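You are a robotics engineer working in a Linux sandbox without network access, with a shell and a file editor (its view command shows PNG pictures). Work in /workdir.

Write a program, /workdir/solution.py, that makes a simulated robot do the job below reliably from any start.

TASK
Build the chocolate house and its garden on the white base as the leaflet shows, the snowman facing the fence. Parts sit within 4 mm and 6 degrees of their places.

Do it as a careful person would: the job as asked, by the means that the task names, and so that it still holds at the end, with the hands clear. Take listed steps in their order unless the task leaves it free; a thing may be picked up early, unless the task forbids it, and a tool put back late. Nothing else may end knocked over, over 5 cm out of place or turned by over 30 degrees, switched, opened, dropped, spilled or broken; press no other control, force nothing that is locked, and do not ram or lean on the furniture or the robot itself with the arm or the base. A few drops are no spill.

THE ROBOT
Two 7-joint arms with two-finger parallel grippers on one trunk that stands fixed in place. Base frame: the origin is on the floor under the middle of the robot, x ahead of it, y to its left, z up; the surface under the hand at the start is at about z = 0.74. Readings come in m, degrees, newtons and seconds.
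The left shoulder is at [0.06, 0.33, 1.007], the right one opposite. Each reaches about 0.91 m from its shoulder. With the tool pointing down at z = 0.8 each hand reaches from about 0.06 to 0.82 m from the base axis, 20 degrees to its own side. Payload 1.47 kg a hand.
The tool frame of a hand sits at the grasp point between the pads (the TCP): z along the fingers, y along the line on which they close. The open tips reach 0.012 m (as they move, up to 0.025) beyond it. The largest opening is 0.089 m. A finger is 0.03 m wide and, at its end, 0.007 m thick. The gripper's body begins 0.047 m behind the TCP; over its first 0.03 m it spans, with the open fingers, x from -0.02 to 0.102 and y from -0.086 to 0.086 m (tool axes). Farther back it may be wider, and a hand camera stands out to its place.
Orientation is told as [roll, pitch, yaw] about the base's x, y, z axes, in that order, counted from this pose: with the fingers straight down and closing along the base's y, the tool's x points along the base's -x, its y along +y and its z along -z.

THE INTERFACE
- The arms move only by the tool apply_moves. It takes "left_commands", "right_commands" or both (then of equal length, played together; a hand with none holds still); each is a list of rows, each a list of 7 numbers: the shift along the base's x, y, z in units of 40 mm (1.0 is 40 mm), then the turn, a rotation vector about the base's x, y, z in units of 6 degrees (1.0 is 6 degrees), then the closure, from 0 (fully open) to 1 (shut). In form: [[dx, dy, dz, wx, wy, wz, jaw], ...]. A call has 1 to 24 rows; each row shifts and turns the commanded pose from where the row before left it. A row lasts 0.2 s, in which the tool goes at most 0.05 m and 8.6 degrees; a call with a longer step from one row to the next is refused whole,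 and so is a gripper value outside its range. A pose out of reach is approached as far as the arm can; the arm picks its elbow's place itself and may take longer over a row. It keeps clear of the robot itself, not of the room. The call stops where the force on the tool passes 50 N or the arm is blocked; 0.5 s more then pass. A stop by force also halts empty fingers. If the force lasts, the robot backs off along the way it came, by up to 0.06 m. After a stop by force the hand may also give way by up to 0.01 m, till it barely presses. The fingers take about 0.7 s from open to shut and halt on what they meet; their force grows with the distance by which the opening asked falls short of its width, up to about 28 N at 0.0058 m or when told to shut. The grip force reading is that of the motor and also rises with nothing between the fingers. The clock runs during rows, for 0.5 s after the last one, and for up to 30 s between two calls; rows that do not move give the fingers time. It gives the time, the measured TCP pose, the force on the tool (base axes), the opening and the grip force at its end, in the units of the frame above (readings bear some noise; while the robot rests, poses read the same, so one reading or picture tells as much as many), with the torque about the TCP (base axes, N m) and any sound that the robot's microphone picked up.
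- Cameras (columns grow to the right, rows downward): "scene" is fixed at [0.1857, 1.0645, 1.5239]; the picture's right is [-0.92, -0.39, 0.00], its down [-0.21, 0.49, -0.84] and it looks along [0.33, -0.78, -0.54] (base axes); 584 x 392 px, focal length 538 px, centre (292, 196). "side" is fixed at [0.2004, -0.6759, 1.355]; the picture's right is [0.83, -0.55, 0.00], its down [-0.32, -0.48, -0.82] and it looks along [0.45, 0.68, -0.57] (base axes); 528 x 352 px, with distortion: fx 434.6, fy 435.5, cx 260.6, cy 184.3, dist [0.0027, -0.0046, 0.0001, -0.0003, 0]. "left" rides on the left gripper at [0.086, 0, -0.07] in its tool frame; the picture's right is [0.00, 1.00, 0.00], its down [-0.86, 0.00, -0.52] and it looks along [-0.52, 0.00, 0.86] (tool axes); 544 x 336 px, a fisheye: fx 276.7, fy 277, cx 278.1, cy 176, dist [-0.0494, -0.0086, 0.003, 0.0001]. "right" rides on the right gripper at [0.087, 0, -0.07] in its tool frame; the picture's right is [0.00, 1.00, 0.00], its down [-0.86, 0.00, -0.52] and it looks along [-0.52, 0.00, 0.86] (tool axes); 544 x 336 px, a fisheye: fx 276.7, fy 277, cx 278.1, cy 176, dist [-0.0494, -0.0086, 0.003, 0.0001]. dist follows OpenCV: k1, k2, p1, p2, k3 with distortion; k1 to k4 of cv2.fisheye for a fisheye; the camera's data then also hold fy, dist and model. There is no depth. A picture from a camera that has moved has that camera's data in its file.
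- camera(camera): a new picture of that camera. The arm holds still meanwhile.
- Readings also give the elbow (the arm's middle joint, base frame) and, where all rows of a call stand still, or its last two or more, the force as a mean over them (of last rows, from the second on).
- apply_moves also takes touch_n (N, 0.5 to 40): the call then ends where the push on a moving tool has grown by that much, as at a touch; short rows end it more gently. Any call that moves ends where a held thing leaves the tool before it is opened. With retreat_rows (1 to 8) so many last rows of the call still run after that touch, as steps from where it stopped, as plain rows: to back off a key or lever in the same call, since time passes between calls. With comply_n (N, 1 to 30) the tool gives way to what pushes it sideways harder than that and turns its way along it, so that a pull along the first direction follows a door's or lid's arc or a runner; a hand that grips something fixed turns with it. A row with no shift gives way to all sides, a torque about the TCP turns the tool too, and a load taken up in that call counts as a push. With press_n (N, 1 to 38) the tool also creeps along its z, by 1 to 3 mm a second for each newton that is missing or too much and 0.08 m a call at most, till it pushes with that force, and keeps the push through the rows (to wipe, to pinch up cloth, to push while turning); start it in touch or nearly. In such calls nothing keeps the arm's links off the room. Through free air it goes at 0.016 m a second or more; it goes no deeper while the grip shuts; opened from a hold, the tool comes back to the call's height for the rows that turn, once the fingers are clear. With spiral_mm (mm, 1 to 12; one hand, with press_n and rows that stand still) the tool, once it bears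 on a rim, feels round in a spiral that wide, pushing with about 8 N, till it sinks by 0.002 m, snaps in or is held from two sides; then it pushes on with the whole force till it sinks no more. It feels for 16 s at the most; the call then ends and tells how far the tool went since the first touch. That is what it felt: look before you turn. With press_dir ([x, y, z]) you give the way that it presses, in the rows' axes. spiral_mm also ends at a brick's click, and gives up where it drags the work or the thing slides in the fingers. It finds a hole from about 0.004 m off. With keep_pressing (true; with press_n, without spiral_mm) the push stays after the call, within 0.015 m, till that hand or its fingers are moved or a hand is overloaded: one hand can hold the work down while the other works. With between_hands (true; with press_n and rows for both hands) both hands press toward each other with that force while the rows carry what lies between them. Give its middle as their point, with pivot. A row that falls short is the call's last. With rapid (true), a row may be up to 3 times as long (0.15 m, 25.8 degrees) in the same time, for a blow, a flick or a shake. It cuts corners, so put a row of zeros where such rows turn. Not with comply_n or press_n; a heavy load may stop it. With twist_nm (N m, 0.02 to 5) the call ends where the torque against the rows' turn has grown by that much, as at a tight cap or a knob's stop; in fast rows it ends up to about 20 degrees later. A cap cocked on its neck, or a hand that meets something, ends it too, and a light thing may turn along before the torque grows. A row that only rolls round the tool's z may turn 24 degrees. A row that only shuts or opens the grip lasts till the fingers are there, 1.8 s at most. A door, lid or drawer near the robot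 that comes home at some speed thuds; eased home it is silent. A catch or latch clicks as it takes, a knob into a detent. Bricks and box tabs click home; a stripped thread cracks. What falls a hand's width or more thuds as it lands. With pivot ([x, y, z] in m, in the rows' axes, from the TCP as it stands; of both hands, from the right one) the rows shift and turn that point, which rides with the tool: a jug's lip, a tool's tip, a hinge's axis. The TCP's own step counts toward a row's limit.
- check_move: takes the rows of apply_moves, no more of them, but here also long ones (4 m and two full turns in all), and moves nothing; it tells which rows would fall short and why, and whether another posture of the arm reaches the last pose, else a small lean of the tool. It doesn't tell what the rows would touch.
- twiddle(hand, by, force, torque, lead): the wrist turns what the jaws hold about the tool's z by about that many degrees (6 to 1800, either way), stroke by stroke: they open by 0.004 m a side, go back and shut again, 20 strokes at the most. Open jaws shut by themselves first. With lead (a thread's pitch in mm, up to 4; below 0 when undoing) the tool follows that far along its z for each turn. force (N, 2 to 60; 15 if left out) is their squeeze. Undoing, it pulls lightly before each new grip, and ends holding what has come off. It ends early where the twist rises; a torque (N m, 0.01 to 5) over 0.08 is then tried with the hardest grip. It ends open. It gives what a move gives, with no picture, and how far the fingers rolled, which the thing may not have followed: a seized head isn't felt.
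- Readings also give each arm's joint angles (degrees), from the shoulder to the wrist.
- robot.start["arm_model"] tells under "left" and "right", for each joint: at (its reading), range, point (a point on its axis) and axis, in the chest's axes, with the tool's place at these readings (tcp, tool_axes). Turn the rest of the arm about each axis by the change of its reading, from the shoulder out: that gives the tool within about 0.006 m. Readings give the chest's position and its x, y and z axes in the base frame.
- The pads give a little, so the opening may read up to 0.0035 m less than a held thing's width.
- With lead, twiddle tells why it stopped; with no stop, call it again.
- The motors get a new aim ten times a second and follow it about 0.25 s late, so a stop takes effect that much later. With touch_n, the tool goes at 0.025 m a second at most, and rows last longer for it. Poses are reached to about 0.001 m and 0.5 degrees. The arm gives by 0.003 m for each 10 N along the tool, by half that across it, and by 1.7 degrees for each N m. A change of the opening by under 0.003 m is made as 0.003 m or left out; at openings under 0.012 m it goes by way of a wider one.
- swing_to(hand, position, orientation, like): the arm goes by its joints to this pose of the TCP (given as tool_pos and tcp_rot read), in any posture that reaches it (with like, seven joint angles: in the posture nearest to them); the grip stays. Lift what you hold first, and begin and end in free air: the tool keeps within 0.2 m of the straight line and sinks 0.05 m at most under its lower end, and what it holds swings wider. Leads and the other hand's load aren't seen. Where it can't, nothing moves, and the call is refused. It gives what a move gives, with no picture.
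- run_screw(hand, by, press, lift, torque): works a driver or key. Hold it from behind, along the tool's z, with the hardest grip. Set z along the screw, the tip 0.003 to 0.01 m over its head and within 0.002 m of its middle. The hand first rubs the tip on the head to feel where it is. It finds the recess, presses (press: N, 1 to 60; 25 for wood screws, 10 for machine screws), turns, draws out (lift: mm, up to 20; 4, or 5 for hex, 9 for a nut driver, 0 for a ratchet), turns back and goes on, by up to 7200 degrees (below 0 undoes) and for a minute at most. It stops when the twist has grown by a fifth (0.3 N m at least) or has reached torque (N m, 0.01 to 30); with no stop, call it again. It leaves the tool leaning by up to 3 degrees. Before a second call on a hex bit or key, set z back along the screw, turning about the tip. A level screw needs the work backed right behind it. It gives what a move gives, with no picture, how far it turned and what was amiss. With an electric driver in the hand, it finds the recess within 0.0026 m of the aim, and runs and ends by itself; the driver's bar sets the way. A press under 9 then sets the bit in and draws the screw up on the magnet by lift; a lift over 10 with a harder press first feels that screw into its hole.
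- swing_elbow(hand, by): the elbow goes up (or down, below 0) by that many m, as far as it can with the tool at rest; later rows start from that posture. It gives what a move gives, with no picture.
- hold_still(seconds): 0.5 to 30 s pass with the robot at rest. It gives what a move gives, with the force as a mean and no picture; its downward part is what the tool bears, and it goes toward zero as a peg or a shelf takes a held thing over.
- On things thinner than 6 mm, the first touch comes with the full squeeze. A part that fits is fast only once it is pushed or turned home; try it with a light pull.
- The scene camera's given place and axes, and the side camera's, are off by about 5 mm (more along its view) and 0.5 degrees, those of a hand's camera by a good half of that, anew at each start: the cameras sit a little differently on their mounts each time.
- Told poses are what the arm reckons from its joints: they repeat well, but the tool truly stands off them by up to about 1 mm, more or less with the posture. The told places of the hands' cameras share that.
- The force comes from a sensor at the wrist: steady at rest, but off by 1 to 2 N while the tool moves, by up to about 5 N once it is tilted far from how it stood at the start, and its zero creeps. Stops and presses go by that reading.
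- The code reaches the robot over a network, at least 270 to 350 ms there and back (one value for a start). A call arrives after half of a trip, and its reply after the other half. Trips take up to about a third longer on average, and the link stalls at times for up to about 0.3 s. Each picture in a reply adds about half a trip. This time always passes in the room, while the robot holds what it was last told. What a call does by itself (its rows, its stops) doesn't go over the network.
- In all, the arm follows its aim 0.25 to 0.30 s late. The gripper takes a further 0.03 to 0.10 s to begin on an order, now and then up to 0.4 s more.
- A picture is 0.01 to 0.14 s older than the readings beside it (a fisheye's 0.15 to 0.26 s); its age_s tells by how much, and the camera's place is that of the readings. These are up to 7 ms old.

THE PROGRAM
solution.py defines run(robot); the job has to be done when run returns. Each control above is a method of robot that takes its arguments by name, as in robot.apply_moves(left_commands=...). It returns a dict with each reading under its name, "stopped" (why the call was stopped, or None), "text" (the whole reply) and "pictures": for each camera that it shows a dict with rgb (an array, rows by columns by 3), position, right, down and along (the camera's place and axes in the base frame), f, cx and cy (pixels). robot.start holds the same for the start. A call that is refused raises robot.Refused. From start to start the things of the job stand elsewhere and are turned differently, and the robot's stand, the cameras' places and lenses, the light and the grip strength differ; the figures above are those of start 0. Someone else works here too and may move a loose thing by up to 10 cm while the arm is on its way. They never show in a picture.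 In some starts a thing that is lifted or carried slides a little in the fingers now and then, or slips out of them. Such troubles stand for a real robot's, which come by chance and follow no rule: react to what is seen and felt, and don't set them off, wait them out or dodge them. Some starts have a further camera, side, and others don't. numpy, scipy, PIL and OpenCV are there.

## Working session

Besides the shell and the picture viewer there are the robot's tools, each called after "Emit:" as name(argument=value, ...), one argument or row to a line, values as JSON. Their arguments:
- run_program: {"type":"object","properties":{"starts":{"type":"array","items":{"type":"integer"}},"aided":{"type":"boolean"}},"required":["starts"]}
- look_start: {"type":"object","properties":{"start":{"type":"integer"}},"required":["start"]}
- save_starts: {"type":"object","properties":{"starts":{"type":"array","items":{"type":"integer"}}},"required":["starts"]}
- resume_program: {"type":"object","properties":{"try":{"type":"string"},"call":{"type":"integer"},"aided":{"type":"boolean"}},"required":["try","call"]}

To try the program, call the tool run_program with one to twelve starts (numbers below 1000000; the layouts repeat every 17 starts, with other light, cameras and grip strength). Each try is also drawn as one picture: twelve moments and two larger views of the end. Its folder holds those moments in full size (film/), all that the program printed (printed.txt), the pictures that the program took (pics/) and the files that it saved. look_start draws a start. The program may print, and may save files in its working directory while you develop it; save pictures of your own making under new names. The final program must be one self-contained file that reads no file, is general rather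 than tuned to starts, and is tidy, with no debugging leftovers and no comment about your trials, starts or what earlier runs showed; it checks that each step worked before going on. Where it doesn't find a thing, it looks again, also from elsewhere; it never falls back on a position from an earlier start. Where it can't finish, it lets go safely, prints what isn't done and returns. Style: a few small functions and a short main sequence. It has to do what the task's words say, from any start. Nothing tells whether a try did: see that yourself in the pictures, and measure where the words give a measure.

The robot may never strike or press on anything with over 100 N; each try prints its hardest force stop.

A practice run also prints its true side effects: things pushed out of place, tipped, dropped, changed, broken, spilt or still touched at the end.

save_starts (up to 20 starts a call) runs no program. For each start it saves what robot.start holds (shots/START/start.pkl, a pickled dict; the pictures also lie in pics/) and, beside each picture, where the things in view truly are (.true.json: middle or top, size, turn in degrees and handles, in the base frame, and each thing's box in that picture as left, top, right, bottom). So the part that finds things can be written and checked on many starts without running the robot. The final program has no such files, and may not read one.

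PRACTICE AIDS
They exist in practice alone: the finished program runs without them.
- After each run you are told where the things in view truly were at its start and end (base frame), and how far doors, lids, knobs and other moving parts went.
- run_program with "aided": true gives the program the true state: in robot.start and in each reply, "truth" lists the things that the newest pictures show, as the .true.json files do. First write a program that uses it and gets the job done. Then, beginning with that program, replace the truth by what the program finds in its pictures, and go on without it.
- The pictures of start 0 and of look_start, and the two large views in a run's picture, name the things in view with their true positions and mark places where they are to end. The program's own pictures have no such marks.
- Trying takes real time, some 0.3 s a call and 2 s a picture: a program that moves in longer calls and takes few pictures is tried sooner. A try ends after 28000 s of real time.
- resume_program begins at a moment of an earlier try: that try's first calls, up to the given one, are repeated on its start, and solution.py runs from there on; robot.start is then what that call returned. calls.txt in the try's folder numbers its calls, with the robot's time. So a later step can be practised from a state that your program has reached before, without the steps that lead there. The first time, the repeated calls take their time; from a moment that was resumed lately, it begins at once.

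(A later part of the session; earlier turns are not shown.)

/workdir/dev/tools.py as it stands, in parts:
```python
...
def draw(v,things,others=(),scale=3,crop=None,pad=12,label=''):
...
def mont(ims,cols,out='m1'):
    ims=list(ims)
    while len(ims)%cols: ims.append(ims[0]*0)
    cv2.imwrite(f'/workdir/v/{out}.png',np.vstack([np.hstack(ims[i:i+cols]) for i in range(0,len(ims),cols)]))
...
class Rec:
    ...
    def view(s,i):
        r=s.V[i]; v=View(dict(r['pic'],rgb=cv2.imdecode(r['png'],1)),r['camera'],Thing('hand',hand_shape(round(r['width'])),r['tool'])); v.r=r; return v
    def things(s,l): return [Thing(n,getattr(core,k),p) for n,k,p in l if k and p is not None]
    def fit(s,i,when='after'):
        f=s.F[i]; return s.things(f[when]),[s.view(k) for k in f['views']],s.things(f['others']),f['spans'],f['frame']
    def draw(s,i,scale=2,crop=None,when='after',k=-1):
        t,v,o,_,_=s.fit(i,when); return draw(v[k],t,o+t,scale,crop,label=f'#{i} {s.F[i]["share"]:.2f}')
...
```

```bash
cd /workdir/runs; for s in 18 19 21; do echo == $s; n=$(grep -n "BUILD fence" 019_start$s/log.txt | tail -1 | cut -d: -f1); sed -n "$n,\$p" 019_start$s/log.txt | grep -v "fit#.*share 0.[0-3]" | cut -c1-170 | head -48 | tail -30; done
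```

```text
== 18
1216    fit#372 base 1 v [139] share 1.00 [-0.09 -0.3   0.    0.    0.   -0.13]
1216    fit#373 base 1 v [139] share 1.00 [-0.06 -0.    0.27  0.    0.    0.01]
1222    fit#374 pads 1 v [140] share 0.68 [-0.    0.03 -0.   -0.03  0.   -0.  ]
1222   truth-held None w 6.8 sq 20.8
1222    fit#375 base 1 v [140] share 1.00 [-0.12  0.63  0.    0.    0.    0.17]
1222    fit#376 base 1 v [140] share 1.00 [ 0.    0.01 -0.02  0.    0.    0.  ]
1225 aimed [ 0.17 -0.18 32.17 -0.16 -0.07 -0.04]
1232 lowered True [ 0.06 -0.19 -0.13  0.24  0.13 -0.44] [-0.4  1.   1.1]
1232 set [ 0.06 -0.19 -0.13  0.24  0.13 -0.44]
1235    fit#377 base 1 v [141] share 0.99 [ 0.21 -0.41  0.    0.    0.   -0.06]
1235    fit#378 fence 1 v [141] share 0.76 [ 4.02 -0.23  0.    0.    0.   -0.23]
1235 placed [ 4.02 -0.23  0.    0.    0.   -0.23] truth None
1235 plan fence left cost 1.99 hold 0 final  0.3s
1248    fit#379 base 1 v [142] share 0.89 [ 0.21 -0.16  0.    0.    0.    0.25]
1248    fit#380 base 1 v [142] share 0.89 [ 0.02  0.01 -0.06  0.    0.   -0.  ]
1248 TROUBLE in approach the fence is not where it was
1248 look round [337.95  23.77 765.44]
1274 find base views [143, 144, 145]
1274    fit#383 base 1 v [144, 145, 143] share 0.81 [0.2  0.09 0.   0.   0.   0.19]
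1274    fit#384 base 1 v [143, 144, 145] share 0.41 [-1.5  -7.27  0.    0.    0.   -0.88]
1274    fit#386 base 1 v [143, 144, 145] share 0.56 [-15.15  -3.8    0.     0.     0.     3.34]
1274    fit#390 base 1 v [143, 144, 145] share 0.49 [ 18.59 -13.56   0.     0.     0.     3.9 ]
1274    fit#392 base 1 v [143, 144, 145] share 0.59 [ 4.58 -1.4   0.    0.    0.   -1.49]
1274    fit#395 base 1 v [143, 144, 145] share 0.47 [-15.81  -4.25   0.     0.     0.     2.84]
1274 look round [930.54 273.32 747.52]
1292    fit#396 base 1 v [144, 145, 143] share 0.81 [0.2  0.09 0.   0.   0.   0.19]
1292 look round [872.19 127.2  747.52]
1324    fit#409 base 1 v [144, 145, 143] share 0.81 [0.2  0.09 0.   0.   0.   0.19]
1324    fit#412 base 1 v [149, 150, 151] share 0.40 [ 2.63 -9.33  0.    0.    0.    0.3 ]
1324    fit#413 base 1 v [150, 149, 151] share 0.41 [-2.68 -0.11  0.    0.    0.    0.32]
== 19
1122    fit#353 base 1 v [132] share 1.00 [-0.52 -1.07  0.    0.    0.    0.21]
1122    fit#354 base 1 v [132] share 1.00 [-0.07 -0.01  0.42  0.    0.    0.01]
1128    fit#355 pads 1 v [133] share 0.82 [-0.    0.    0.    0.03  0.    0.01]
1128   truth-held None w 6.9 sq 27.8
1128    fit#356 base 1 v [133] share 1.00 [-0.46  0.63  0.    0.    0.    0.07]
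1128    fit#357 base 1 v [133] share 1.00 [-0.    0.01  0.01  0.    0.    0.  ]
1131 aimed [ 0.38 -0.15 32.52  0.06  0.08 -0.16]
1137 lowered True [ 0.05 -0.35 -0.28  0.06 -0.02 -0.16] [-0.1 -1.9  3.2]
1137 set [ 0.05 -0.35 -0.28  0.06 -0.02 -0.16]
1141    fit#358 base 1 v [134] share 1.00 [0.07 0.13 0.   0.   0.   0.13]
1141    fit#359 fence 1 v [134] share 0.76 [ 4.33  0.02  0.    0.    0.   -0.04]
1141 placed [ 4.33  0.02  0.    0.    0.   -0.04] truth None
1141 plan fence left cost 1.29 hold 0 final  0.3s
1154    fit#360 base 1 v [135] share 0.91 [ 0.8   0.27  0.    0.    0.   -0.33]
1154    fit#361 base 1 v [135] share 0.91 [-0.03  0.05  0.29  0.    0.    0.  ]
1154 TROUBLE in approach the fence is not where it was
1154 look round [486.45 190.79 765.8 ]
1184 find base views [136, 137, 138]
1184    fit#364 base 1 v [136, 138, 137] share 0.88 [ 0.82  0.13  0.    0.    0.   -0.4 ]
1184    fit#368 base 1 v [136, 138, 137] share 0.47 [-4.27 12.47  0.    0.    0.   -6.06]
1184    fit#374 base 1 v [136, 138, 137] share 0.40 [  1.05 -16.83   0.     0.     0.     2.86]
1184    fit#375 base 1 v [136, 138, 137] share 0.59 [-15.03  -4.86   0.     0.     0.     2.06]
1184 look round [891.99  99.76 747.87]
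1213    fit#377 base 1 v [136, 138, 137] share 0.88 [ 0.82  0.13  0.    0.    0.   -0.4 ]
1213    fit#386 base 1 v [139, 141, 140] share 0.48 [  0.89 -13.63   0.     0.     0.     3.66]
1213 look round [956.63 174.09 747.87]
1230    fit#390 base 1 v [136, 138, 137] share 0.88 [ 0.82  0.13  0.    0.    0.   -0.4 ]
1267    fit#403 base 1 v [146, 148, 152] share 0.84 [ 1.09 -0.58  0.    0.    0.   -0.48]
1267 look round [912.19 183.72 747.87]
1288    fit#416 base 1 v [146, 148, 152] share 0.84 [ 1.09 -0.58  0.    0.    0.   -0.48]
== 21
1221    fit#393 base 1 v [143] share 0.99 [0.84 0.04 0.   0.   0.   0.02]
1221    fit#394 base 1 v [143] share 0.99 [-0.18 -0.02 -0.45  0.    0.    0.01]
1227    fit#395 pads 1 v [144] share 0.72 [-0.    0.12 -0.   -0.04 -0.   -0.01]
1227   truth-held None w 6.7 sq 28.2
1227    fit#396 base 1 v [144] share 1.00 [-0.61 -0.13  0.    0.    0.   -0.03]
1227    fit#397 base 1 v [144] share 1.00 [-0.12 -0.02 -0.29  0.    0.    0.03]
1229 aimed [-0.33 -0.39 31.83 -0.06  0.05  0.12]
1235 lowered True [ 0.19 -0.61  0.23 -0.06 -0.05  0.12] [-0.5 -0.6  2.1]
1235 set [ 0.19 -0.61  0.23 -0.06 -0.05  0.12]
1239    fit#398 base 1 v [145] share 1.00 [ 0.2   0.2   0.    0.    0.   -0.05]
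1239    fit#399 fence 1 v [145] share 0.82 [ 3.54 -0.32  0.    0.    0.    0.54]
1239 placed [ 3.54 -0.32  0.    0.    0.    0.54] truth None
1239 plan fence right cost 2.50 hold 4 final  0.5s
1249    fit#400 base 1 v [146] share 0.68 [0.16 0.37 0.   0.   0.   0.09]
1249    fit#401 base 1 v [146] share 0.77 [ 1.61 -0.35  1.21  0.    0.    0.22]
1249 TROUBLE in approach the fence is not where it was
1249 look round [498.89 112.91 765.77]
1280 find base views [147, 148, 149]
1280    fit#405 base 1 v [149, 147, 148] share 0.43 [-11.24 -19.52   0.     0.     0.     0.09]
1280    fit#410 base 1 v [149, 147, 148] share 0.54 [10.47 -3.01  0.    0.    0.    8.89]
1280 look round [940.96  26.65 748.21]
1292    call 609 apply_moves {} left hand out of reach, approached as far as the arm can: row 5 (row 5: the arm is stretched; short by 0.023 m and 0.0 degrees)
1293    call 610 apply_moves {'touch_n': 10} left hand out of reach, approached as far as the arm can: row 1 (row 1: the arm is stretched; short by 0.007 m and 0.0 degree
1293 TROUBLE in look_round the left arm fell short: None
1293 find fence views [147, 148, 149]
1293    fit#417 fence 1 v [149, 148, 147] share 0.88 [-3.58  0.57  0.    0.    0.   -0.62]
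1293    fit#418 fence 1 v [149, 148, 147] share 0.88 [-0.    0.    0.    0.    0.   -0.01]
1293    fit#419 fence 1 v [149, 147, 148] share 0.88 [-0.05  0.22  0.    0.    0.   -0.09]
1293    fit#420 fence 1 v [149, 147, 148] share 0.88 [ 0. -0.  0.  0.  0. -0.]
1293    fit#421 fence 1 v [149, 147, 148] share 0.88 [-0.05  0.22  0.    0.    0.   -0.09]
```

```bash
cd /workdir/runs; s=22; n=$(grep -n "BUILD wafer" 019_start$s/log.txt | tail -1 | cut -d: -f1); sed -n "$n,\$p" 019_start$s/log.txt | cut -c1-190 | head -48
```

```text
754 BUILD wafer after call 340
754 plan wafer left cost 1.62 hold 2 final  0.3s
765    fit#237 tray 8 v [87] share 0.73 [ 2.26  0.82 -0.    0.    0.   -0.15]
765    fit#238 tray 8 v [87] share 0.73 [-0.   -0.08  0.13  0.    0.   -0.01]
765    fit#239 wafer 1 v [87] share 0.71 [ 0.55 -0.08 -0.    0.    0.   -0.22]
777    fit#240 tray 8 v [88] share 0.75 [-0.2  -0.48 -0.    0.    0.   -0.07]
777    fit#241 tray 8 v [88] share 0.80 [ 0.03 -0.05  0.43  0.    0.   -0.08]
777    fit#242 wafer 1 v [88] share 0.83 [-0.8  -0.08 -0.    0.    0.    0.11]
777    fit#243 tray 8 v [88, 87] share 0.77 [ 0.03  0.12 -0.    0.    0.    0.05]
777    fit#244 tray 8 v [88, 87] share 0.77 [ 0.01 -0.03  0.08  0.    0.   -0.01]
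777    fit#245 wafer 1 v [88, 87] share 0.73 [-0.13  0.03 -0.    0.    0.   -0.15]
777 approach True truth None
784   grips True 12.4 mm 1.3 N
789    fit#246 pads 1 v [90] share 0.49 [ 0.    0.52 -0.   -0.03 -0.   -0.05]
789   truth-held None w 12.4 sq 1.4
789 plan wafer left cost 1.07 hold 2 final held 0.1s
798    fit#247 pads 1 v [91] share 0.65 [ 0.    0.09  0.   -0.02  0.    0.08]
798   truth-held None w 12.4 sq 1.3
798    fit#248 base 1 v [91] share 1.00 [ 0.26 -1.21  0.    0.    0.   -0.  ]
798    fit#249 base 1 v [91] share 1.00 [-0.01  0.1   0.27  0.    0.    0.01]
802    fit#250 pads 1 v [92] share 0.62 [ 0.    0.    0.   -0.    0.    0.02]
802   truth-held None w 12.4 sq 0.6
802    fit#251 base 1 v [92] share 0.99 [-0.13 -0.38  0.    0.    0.    0.05]
802    fit#252 base 1 v [92] share 0.99 [-0.01  0.14  0.45  0.    0.   -0.02]
804 aimed [ 0.46 -0.42 32.5  -0.11 -0.07 -0.04]
811 lowered True [-0.05 -0.59 -2.1  -0.11 -0.07 -0.14] [ 0.5 -0.4 -0.7]
811 set [-0.05 -0.59 -2.1  -0.11 -0.07 -0.14]
814    fit#253 base 1 v [93] share 1.00 [-0.07  0.47  0.    0.    0.   -0.03]
814    fit#254 wafer 1 v [93] share 0.84 [ 1.38  0.46  0.    0.    0.   -0.02]
814 placed [ 1.38  0.46  0.    0.    0.   -0.02] truth None
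814 DONE wafer
814 BUILD tree after call 369
814 plan tree right cost 0.46 hold 2 final  0.1s
829    fit#255 tray 7 v [94] share 0.80 [-2.17  0.31 -0.    0.    0.    0.25]
829    fit#256 tray 7 v [94] share 0.83 [ 0.1  -0.15 -0.3   0.    0.    0.01]
829    fit#257 tree 1 v [94] share 0.72 [ 0.06 -0.06 -0.    0.    0.   -0.03]
840    fit#258 tray 7 v [95] share 0.78 [-0.11 -0.22 -0.    0.    0.   -0.12]
840    fit#259 tray 7 v [95] share 0.76 [ 0.09 -0.05 -0.47  0.    0.   -0.02]
840    fit#260 tree 1 v [95] share 0.78 [ 0.16  0.04 -0.    0.    0.    0.46]
840    fit#261 tray 7 v [95, 94] share 0.80 [ 0.03  0.03 -0.    0.    0.    0.04]
840    fit#262 tray 7 v [95, 94] share 0.80 [-0.01  0.01  0.03  0.    0.    0.01]
840    fit#263 tree 1 v [95, 94] share 0.76 [-0.2  -0.09 -0.    0.    0.   -0.12]
840 approach True truth None
847   grips True 6.8 mm 27.2 N
852    fit#264 pads 1 v [97] share 0.83 [ 0.    0.13  0.   -0.01  0.    0.02]
852   truth-held None w 6.8 sq 27.3
852 plan tree right cost 0.44 hold 2 final held 0.1s
858    fit#265 pads 1 v [98] share 0.82 [-0.    0.07  0.   -0.04  0.   -0.01]
```

```bash
cd /workdir; cat > /tmp/a.py <<'E'
from tools import *
r=Rec('019_start19'); ims=[r.draw(359,4,(520,400),'before'),r.draw(359,4,(520,400))]
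r=Rec('019_start22'); ims+=[r.draw(254,3,(520,400))]
n=len(r.V)
for k in (n-3,n-2,n-1):
    f=[i for i,f in enumerate(r.F) if f['after'] and f['after'][0][0]=='wafer'][-1]
    t=r.things(r.F[f]['before']); ims.append(draw(r.view(k),t,[],3,(520,400),label=str(k)))
mont(ims,3)
E
dev/py /tmp/a.py; grep -A22 INSPECT runs/019_start22/log.txt | cut -c1-150
```

```text
1321 INSPECT
1321 look round [400.83 122.99 748.51]
1353    fit#413 base 1 v [153, 154, 155] share 0.87 [ 1.18 -1.27  0.    0.    0.   -0.38]
1353    fit#414 gable 1 v [153, 154, 155] share 0.63 [-0.51  0.17  0.    0.    0.   -0.54]
1353    fit#415 gable 1 v [153, 154, 155] share 0.66 [-0.02  0.62  0.    0.    0.   -0.03]
1353    fit#416 tree 1 v [153, 154, 155] share 0.88 [ 0.45  0.04  0.    0.    0.   -1.7 ]
1353    fit#417 tree 1 v [153, 154, 155] share 0.84 [0.49 0.36 0.   0.   0.   0.4 ]
1353    fit#418 fence 1 v [153, 154, 155] share 0.80 [-1.32  0.76  0.    0.    0.   -0.19]
1353    fit#419 fence 1 v [153, 154, 155] share 0.82 [-2.49  0.16  0.    0.    0.    0.61]
1353    fit#420 candy stick 1 v [153, 154, 155] share 0.80 [-0.72 -0.01  0.    0.    0.    0.  ]
1353    fit#421 candy stick 1 v [153, 154, 155] share 0.72 [-0.9  -0.05  0.    0.    0.   -0.  ]
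1353    fit#422 wafer 1 v [153, 154, 155] share 0.70 [-1.17  0.42  0.    0.    0.   -0.21]
1353    fit#423 roof 1 v [153, 154, 155] share 0.53 [1.31 0.06 0.   0.   0.   0.28]
1353    fit#424 roof 1 v [153, 154, 155] share 0.59 [ 1.26 -0.48 -0.   -0.   -0.   -0.09]
1353    fit#425 snowman's body 1 v [153, 154, 155] share 0.79 [ 1.51 -0.79  0.    0.    0.    0.  ]
1353    fit#426 snowman's head 1 v [153, 154, 155] share 0.72 [-0.05  0.27 -0.    0.    0.    0.  ]
```

View /workdir/v/m1.png

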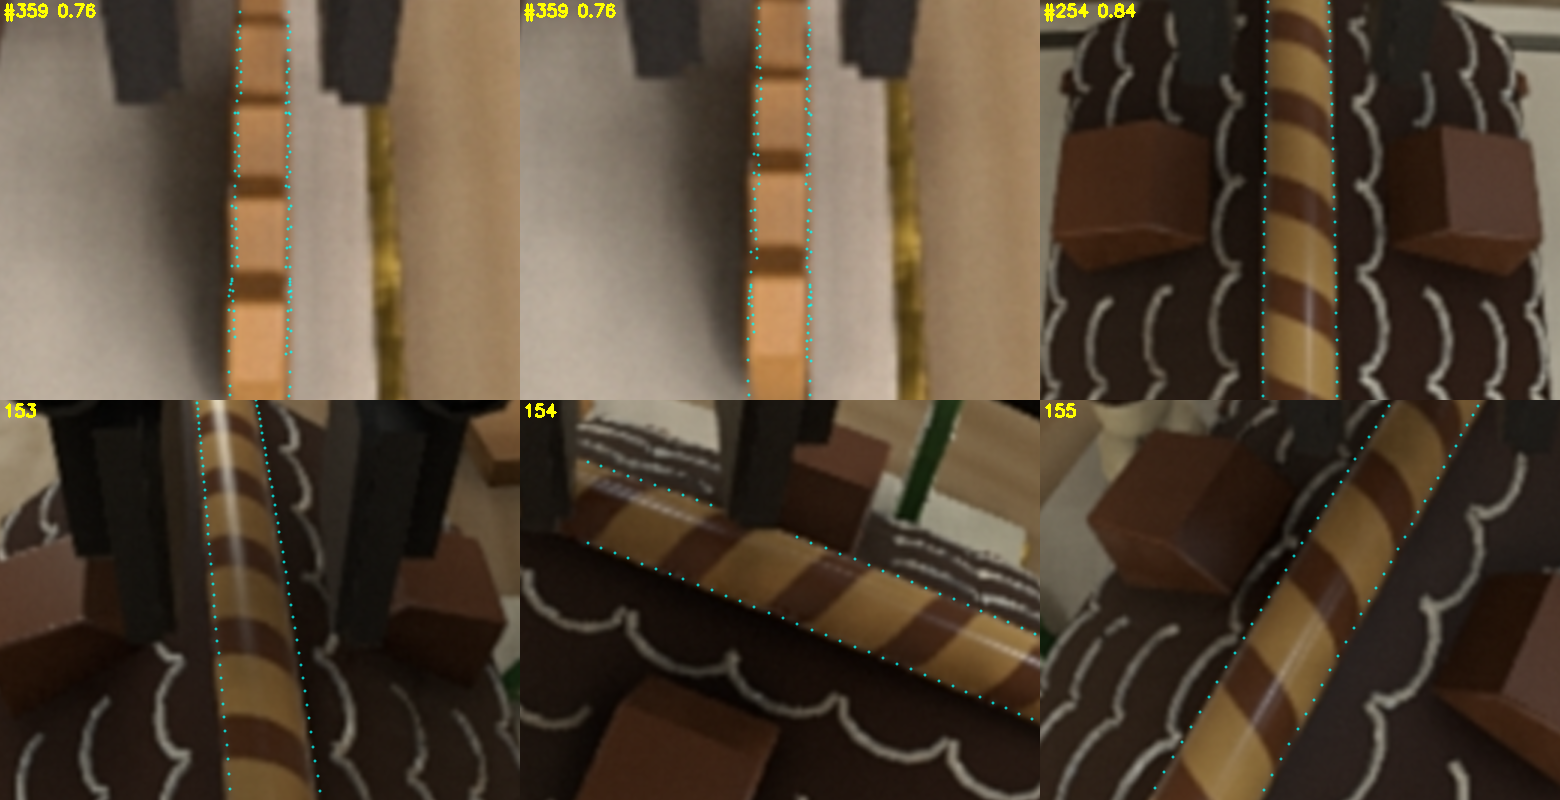

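```bash
cd /workdir/runs; s=20; n=$(grep -n "TROUBLE in place" 019_start$s/log.txt | head -1 | cut -d: -f1); sed -n "$((n-28)),\$p" 019_start$s/log.txt | grep -v "fit#.*share 0.[0-2]" | cut -c1-170 | head -110
```

```text
625    fit#180 roof 1 v [68] share 0.74 [-0.13  0.07  0.    0.    0.    0.07]
625    fit#181 roof 1 v [68] share 0.74 [-0.04 -0.   -0.1   0.    0.    0.02]
625    fit#182 roof 1 v [68, 67] share 0.79 [ 0.12 -0.03  0.    0.    0.   -0.11]
625    fit#183 roof 1 v [68, 67] share 0.80 [0.   0.03 0.22 0.   0.   0.01]
625 approach True truth None
632   grips True 23.5 mm 28.1 N
636    fit#184 roof 1 v [70] share 0.62 [ 0.    0.   -4.61  0.    0.    0.  ]
636    fit#185 roof 1 v [70] share 0.65 [-0.    0.    6.32  0.    0.    0.  ]
636    fit#186 pads 1 v [70] share 0.55 [ 0.   -0.19  0.   -0.02 -0.    0.1 ]
636   truth-held None w 23.5 sq 27.9
636 plan roof right cost 0.47 hold 4 final held 0.1s
647    fit#187 roof 1 v [71] share 0.47 [-0.   -0.    0.15  0.   -0.    0.  ]
647    fit#188 roof 1 v [71] share 0.56 [-0.   -0.   -0.31  0.   -0.    0.  ]
647    fit#189 pads 1 v [71] share 0.57 [-0.   -0.01 -0.    0.07 -0.   -0.13]
647   truth-held None w 23.5 sq 27.7
647    fit#190 base 1 v [71] share 0.99 [0.41 0.88 0.   0.   0.   0.52]
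647    fit#191 base 1 v [71] share 1.00 [ 0.42 -0.33 -0.81  0.    0.   -0.06]
651    fit#192 roof 1 v [72] share 0.54 [ 0.    0.    3.55 -0.   -0.   -0.  ]
651    fit#194 pads 1 v [72] share 0.53 [-0.   -0.04  0.    0.01  0.    0.  ]
651   truth-held None w 23.5 sq 27.7
651    fit#195 base 1 v [72] share 0.99 [-0.06 -0.03  0.    0.    0.    0.01]
651    fit#196 base 1 v [72] share 0.99 [ 0.02 -0.02 -0.05  0.    0.   -0.  ]
654 aimed [-5.55  0.07 32.26  0.24  0.1   0.06]
660 lowered True [-5.78 -0.29 -2.8   0.24  0.1   0.06] [ 0.8 -0.3 -0.5]
663 set [-0.03 -0.14 -2.18 -0.46 -0.2   0.18]
667    fit#197 base 1 v [73] share 0.91 [-0.05 -0.1   0.    0.    0.    0.  ]
667    fit#198 roof 1 v [73] share 0.35 [ 2.78 -2.28  0.   -0.    0.   -0.19]
667 TROUBLE in place the roof is not where it was
667 look round [405.92 181.83 831.74]
699 find base views [74, 75, 76]
699    fit#200 base 1 v [74, 75, 76] share 0.78 [-0.89 -0.26  0.    0.    0.   -0.44]
699    fit#202 base 1 v [76, 74, 75] share 0.49 [  5.12 -11.33   0.     0.     0.   -10.57]
699    fit#203 base 1 v [76, 74, 75] share 0.31 [-4.07 -4.89  0.    0.    0.    3.39]
699    fit#204 base 1 v [76, 74, 75] share 0.52 [ 2.61 -8.94  0.    0.    0.   -9.92]
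699    fit#207 base 1 v [76, 74, 75] share 0.33 [-0.44  2.08  0.    0.    0.   -0.45]
699    fit#208 base 1 v [76, 74, 75] share 0.33 [-14.64   8.17   0.     0.     0.    -3.94]
699    fit#210 base 1 v [76, 74, 75] share 0.35 [-8.81 -5.34  0.    0.    0.    3.18]
699 look round [963.95 132.77 747.94]
715    fit#213 base 1 v [74, 75, 76] share 0.78 [-0.89 -0.26  0.    0.    0.   -0.44]
715 look round [945.96 203.58 747.94]
729    fit#226 base 1 v [74, 75, 76] share 0.78 [-0.89 -0.26  0.    0.    0.   -0.44]
729 look round [440.   152.8  747.75]
763    fit#239 base 1 v [83, 74, 85] share 0.85 [-0.92 -0.11  0.    0.    0.   -0.42]
763 look round [942.4   47.54 747.94]
782    fit#252 base 1 v [83, 74, 85] share 0.85 [-0.92 -0.11  0.    0.    0.   -0.42]
817    fit#265 base 1 v [90, 92, 89] share 0.86 [-0.4   1.11  0.    0.    0.   -0.47]
817    fit#266 base 1 v [90, 92, 89] share 0.85 [ 0.65  1.76  0.    0.    0.   -2.21]
817    fit#268 base 1 v [90, 92, 89] share 0.85 [ 1.76  0.29  0.    0.    0.   -1.72]
817 found base [440.65 154.09 755.75   0.     0.    -7.68] upright 20.3s truth None
817 look round [405.9  183.27 831.74]
849    fit#272 base 1 v [97, 98, 99] share 0.80 [-0.41 -1.4   0.    0.    0.   -0.01]
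849    fit#273 base 1 v [97, 98, 99] share 0.79 [-0.06  0.12  0.3   0.    0.    0.03]
849 find roof views [74, 75, 76]
849    fit#276 roof 1 v [76, 74, 75] share 0.77 [ 1.45  0.75 -0.    0.    0.   -3.61]
849    fit#277 roof 1 v [76, 74, 75] share 0.77 [-0.    0.01 -0.    0.    0.   -0.02]
849    fit#278 roof 1 v [76, 74, 75] share 0.48 [-3.5  -0.56  0.    0.   -0.    3.65]
849    fit#279 roof 1 v [76, 74, 75] share 0.47 [ 0.    0.01  0.   -0.   -0.    0.03]
849    fit#280 roof 1 v [76, 74, 75] share 0.78 [-4.48 -2.81  0.    0.    0.    2.31]
849    fit#281 roof 1 v [76, 74, 75] share 0.77 [0.   0.   0.   0.   0.   0.01]
849    fit#282 roof 1 v [76, 74, 75] share 0.47 [ 0.43  2.11  0.    0.   -0.   -2.27]
849    fit#283 roof 1 v [76, 74, 75] share 0.47 [-0.    0.    0.    0.    0.   -0.01]
849    fit#284 roof 1 v [76, 74, 75] share 0.79 [ 0.15  1.58  0.41  2.3   2.72 -2.13]
849    fit#285 roof 1 v [76, 74, 75] share 0.78 [0.   0.01 0.06 0.09 0.01 0.  ]
849    fit#286 roof 1 v [76, 74, 75] share 0.70 [-1.63 -0.51  8.22  4.1  -9.76  1.5 ]
849    fit#287 roof 1 v [76, 74, 75] share 0.73 [-0.18  0.12  0.31  0.74  0.85  0.08]
849    fit#288 roof 1 v [76, 74, 75] share 0.80 [-3.58 -3.78 -2.94 -5.84  4.37  3.75]
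849    fit#289 roof 1 v [76, 74, 75] share 0.78 [ 0.05  0.02  0.05  0.17 -0.23  0.01]
849    fit#290 roof 1 v [76, 74, 75] share 0.52 [  4.71   1.69  12.08   2.3  -11.03  -1.66]
849    fit#291 roof 1 v [76, 74, 75] share 0.63 [-0.46  0.47  3.39 -2.78  0.34 -0.67]
849    fit#292 roof 1 v [75, 74, 76] share 0.46 [ 2.69 -8.38 -1.03 -4.12  2.6   7.53]
849    fit#293 roof 1 v [75, 74, 76] share 0.46 [ 0.1   0.13 -0.07  0.19 -0.09  0.29]
849    fit#294 roof 1 v [75, 74, 76] share 0.32 [-3.97  5.37  5.04 -2.48 -4.78  4.29]
849    fit#295 roof 1 v [75, 74, 76] share 0.33 [ 0.82  2.71  0.63 -0.31  0.1   0.29]
849    fit#296 roof 1 v [75, 74, 76] share 0.46 [-3.35 -4.59  1.27  3.58 -3.22  7.34]
849    fit#297 roof 1 v [75, 74, 76] share 0.45 [-0.2  -1.96  0.15  1.63  0.07  2.36]
849    fit#299 roof 1 v [75, 74, 76] share 0.30 [-0.65  0.02  0.47  0.03  0.29 -0.64]
849    fit#300 roof 1 v [75, 74, 76] share 0.47 [ 2.04  5.76 -0.74 -3.95  1.95  6.43]
849    fit#301 roof 1 v [75, 74, 76] share 0.47 [ 0.15 -0.38 -0.11  0.42 -0.08  0.61]
849    fit#303 roof 1 v [75, 74, 76] share 0.42 [-2.2   0.87  5.51 -0.07 -2.04 -1.88]
849    fit#304 roof 1 v [75, 74, 76] share 0.43 [ 6.8  -8.6   2.31 -6.13  3.79  6.89]
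849    fit#305 roof 1 v [75, 74, 76] share 0.41 [-0.14  0.22  0.1   0.28 -0.06  0.45]
849 look round [335.18 186.67 771.44]
885    fit#308 roof 1 v [101, 100, 76] share 0.74 [ 0.54  0.7   0.    0.    0.   -3.47]
885    fit#309 roof 1 v [101, 100, 76] share 0.62 [ 0.28 -0.02  0.    0.    0.   -0.06]
885    fit#311 roof 1 v [100, 101, 76] share 0.30 [-0.81 -0.01  0.   -0.    0.    0.82]
885    fit#312 roof 1 v [100, 101, 76] share 0.70 [-1.54  1.57 -0.    0.    0.    1.5 ]
885    fit#313 roof 1 v [100, 101, 76] share 0.72 [-0.01  0.08 -0.    0.    0.    0.  ]
885    fit#315 roof 1 v [101, 100, 76] share 0.32 [ 1.28 -0.14  0.    0.    0.   -0.38]
885    fit#316 roof 1 v [101, 100, 76] share 0.75 [-0.34 -1.47  1.46 -0.93  2.77 -0.33]
885    fit#317 roof 1 v [101, 100, 76] share 0.75 [ 0.01  0.    0.01 -0.   -0.04 -0.  ]
885    fit#318 roof 1 v [101, 100, 76] share 0.57 [ 4.46  1.9  10.91  3.7  -2.44  0.53]
885    fit#319 roof 1 v [101, 100, 76] share 0.57 [ 0.37  0.01  1.66 -1.09 -1.03 -0.1 ]
885    fit#320 roof 1 v [101, 100, 76] share 0.66 [-0.98 -1.55  2.29 -0.73  4.45  0.32]
885    fit#321 roof 1 v [101, 100, 76] share 0.75 [-0.46 -0.1  -0.11  0.05  1.12  0.11]
885    fit#322 roof 1 v [101, 100, 76] share 0.53 [ 4.14  1.92 10.02  3.97 -2.04 -0.14]
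885    fit#323 roof 1 v [101, 100, 76] share 0.57 [ 0.5  -0.11  0.9  -0.47 -1.14 -0.36]
885 found roof [336.18 186.59 755.94   0.     0.   169.49] upright 12.9s truth None
885 plan roof right cost 0.63 hold 10 final  0.1s
905    fit#324 roof 1 v [103] share 0.82 [0.33 0.66 0.   0.   0.   0.47]
905    fit#325 roof 1 v [103] share 0.82 [ 0.01 -0.08  0.35  0.    0.   -0.  ]
917    fit#326 roof 1 v [104] share 0.56 [-1.05  0.67 -0.    0.    0.    0.06]
917    fit#327 roof 1 v [104] share 0.62 [ 0.49 -0.44 -0.51  0.    0.   -0.13]
917    fit#328 roof 1 v [104, 103] share 0.71 [ 0.49 -0.09  0.    0.    0.    0.11]
917    fit#329 roof 1 v [104, 103] share 0.73 [ 0.02  0.09 -0.53  0.    0.   -0.01]
917 approach True truth None
924   grips True 23.5 mm 27.7 N
928    fit#332 pads 1 v [106] share 0.56 [-0.   -0.8  -0.    0.18 -0.   -0.18]
928   truth-held None w 23.5 sq 27.8
928 plan roof right cost 0.51 hold 10 final held 0.1s
935    fit#333 roof 1 v [107] share 0.38 [-0.    0.   -0.51 -0.    0.   -0.  ]
```

```bash
cd /workdir/runs; s=17; n=$(grep -n "TROUBLE in pick" 019_start$s/log.txt | head -1 | cut -d: -f1); sed -n "$((n-12)),\$p" 019_start$s/log.txt | grep -v "fit#.*share 0.[0-2]" | cut -c1-170 | head -60
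```

```text
952 DONE tree
952 BUILD snowman's body after call 435
952 plan snowman's body right cost 1.08 hold 1 final  0.8s
965    fit#326 snowman's body 1 v [105] share 1.00 [ 0.33  0.15  0.    0.    0.   -0.  ]
965    fit#327 snowman's body 1 v [105] share 1.00 [-0.03 -0.03  0.12  0.    0.    0.  ]
977    fit#328 snowman's body 1 v [106] share 0.72 [-0.13 -0.43  0.    0.    0.   -0.  ]
977    fit#329 snowman's body 1 v [106] share 0.72 [0.04 0.18 0.56 0.   0.   0.  ]
977    fit#330 snowman's body 1 v [106, 105] share 0.79 [-0.04  0.12  0.    0.    0.   -0.  ]
977    fit#331 snowman's body 1 v [106, 105] share 0.77 [0.   0.02 0.17 0.   0.   0.  ]
977 approach True truth None
985   grips True 34.0 mm 2.0 N
987    call 451 apply_moves {} stopped in row 1 (right hand): the held thing left the tool; the commanded pose is now the measured one
990 TROUBLE in pick the snowman's body is not where it was
990 look round [ 757.11 -299.2   763.23]
1021 find snowman's body views [108, 109, 110]
1021    fit#333 snowman's body 1 v [110, 108, 109] share 0.46 [ 0.64 -1.56 -0.   -0.   -0.    0.  ]
1021    fit#334 snowman's body 1 v [110, 108, 109] share 0.47 [-0.01 -0.01 -0.   -0.   -0.   -0.  ]
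1021    fit#335 snowman's body 1 v [110, 108, 109] share 0.95 [-0.45 -0.11  0.    0.    0.   -0.  ]
1021    fit#336 snowman's body 1 v [110, 108, 109] share 0.95 [-0. -0.  0.  0.  0.  0.]
1021    fit#337 snowman's body 1 v [110, 108, 109] share 0.98 [-0.23 -2.27  0.    0.    0.    0.  ]
1021    fit#338 snowman's body 1 v [110, 108, 109] share 0.98 [-0.01 -0.01  0.    0.    0.    0.  ]
1021    fit#339 snowman's body 1 v [110, 108, 109] share 0.44 [-0.45  5.02  0.   -0.   -0.   -0.  ]
1021    fit#340 snowman's body 1 v [110, 108, 109] share 0.35 [-0.34 -0.84  1.27  0.1   0.14  0.  ]
1021    fit#341 snowman's body 1 v [110, 108, 109] share 0.98 [-0.39 -1.46  0.    0.    0.   -0.  ]
1021    fit#342 snowman's body 1 v [110, 108, 109] share 0.98 [-0.01 -0.01  0.    0.    0.    0.  ]
1021    fit#343 snowman's body 1 v [110, 108, 109] share 0.44 [-0.69  4.14  0.    0.   -0.    0.  ]
1021    fit#345 snowman's body 1 v [110, 109, 108] share 0.86 [-0.71 -2.05  0.71 -4.93 -0.63 -0.03]
1021    fit#346 snowman's body 1 v [110, 109, 108] share 0.99 [ 0.02 -0.11  0.    0.    0.    0.  ]
1021    fit#347 snowman's body 1 v [109, 110, 108] share 0.83 [-0.33 -0.34 -7.32 -1.28 -1.64  0.03]
1021    fit#348 snowman's body 1 v [109, 110, 108] share 0.99 [-0.02 -0.07  0.    0.    0.    0.  ]
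1021    fit#349 snowman's body 1 v [110, 109, 108] share 0.88 [ 0.92 -0.99  0.4  -0.3  -5.44 -0.05]
1021    fit#350 snowman's body 1 v [110, 109, 108] share 0.99 [ 0.04 -0.08  0.    0.    0.    0.  ]
1021    fit#351 snowman's body 1 v [110, 109, 108] share 0.85 [-0.12  1.2  -6.97  0.48 -2.79 -0.03]
1021    fit#352 snowman's body 1 v [110, 109, 108] share 0.99 [-0.   -0.06  0.    0.    0.    0.  ]
1021 found snowman's body [ 757.08 -298.89  739.95   -0.     -0.   -130.22] upright 4.6s truth None
1021 plan snowman's body right cost 1.36 hold 2 final  1.1s
1036    fit#353 snowman's body 1 v [111] share 1.00 [-0.21 -0.01  0.    0.    0.   -0.  ]
1036    fit#354 snowman's body 1 v [111] share 1.00 [-0.    0.    0.03  0.    0.    0.  ]
1048    fit#355 snowman's body 1 v [112] share 0.94 [ 0.26  0.13  0.    0.    0.   -0.  ]
1048    fit#356 snowman's body 1 v [112] share 0.94 [-0.02  0.04  0.13  0.    0.    0.  ]
1048    fit#357 snowman's body 1 v [112, 111] share 0.88 [-0.08 -0.07  0.    0.    0.   -0.  ]
1048    fit#358 snowman's body 1 v [112, 111] share 0.93 [ 0.03  0.01 -0.18  0.    0.    0.  ]
1048 approach True truth None
1053    call 480 apply_moves {} stopped in row 1 (right hand): the held thing left the tool; the commanded pose is now the measured one
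1054   grips True 33.6 mm 2.0 N
1059    fit#359 snowman's body 1 v [114] share 0.80 [ 0.    0.   -0.46  0.   -0.    0.  ]
1059    fit#361 pads 1 v [114] share 0.80 [ 0.    0.15  0.   -0.01 -0.    0.  ]
1059   truth-held None w 33.6 sq 2.0
1059 plan snowman's body right cost 1.33 hold 2 final held 0.4s
1066    fit#362 snowman's body 1 v [115] share 0.73 [-0.    0.   -0.68  0.    0.   -0.  ]
1066    fit#364 pads 1 v [115] share 0.73 [ 0.   -0.02  0.   -0.    0.    0.  ]
1066   truth-held None w 34.0 sq 1.7
1066    fit#365 base 1 v [115] share 0.93 [-0.77 -0.08  0.    0.    0.    0.04]
1066    fit#366 base 1 v [115] share 0.93 [ 0.02 -0.04 -0.17  0.    0.    0.  ]
1072    fit#367 snowman's body 1 v [116] share 0.70 [ 0.   -0.    1.53 -0.    0.    0.  ]
1072    fit#369 pads 1 v [116] share 0.70 [ 0.   -0.09  0.    0.    0.   -0.  ]
1072   truth-held None w 34.0 sq 2.0
1072    fit#370 base 1 v [116] share 1.00 [ 0.27  0.16  0.    0.    0.   -0.03]
1072    fit#371 base 1 v [116] share 1.00 [-0.04  0.07  0.17  0.    0.    0.  ]
1075 aimed [ 0.34 -0.67 32.39 -0.1  -0.05  0.07]
```

```bash
cd /workdir; cat > /tmp/a.py <<'E'
from tools import *
r=Rec('019_start20'); ims=[r.draw(i,2,(620,480)) for i in (183,186,189,194,198)]+[r.draw(194,2,(620,480),'before')]
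ims[5]=draw(r.view(72),r.fit(192,'before')[0],[],2,(620,480),label='192 before')
mont(ims,3)
E
dev/py /tmp/a.py
```

```text
(no output)
```

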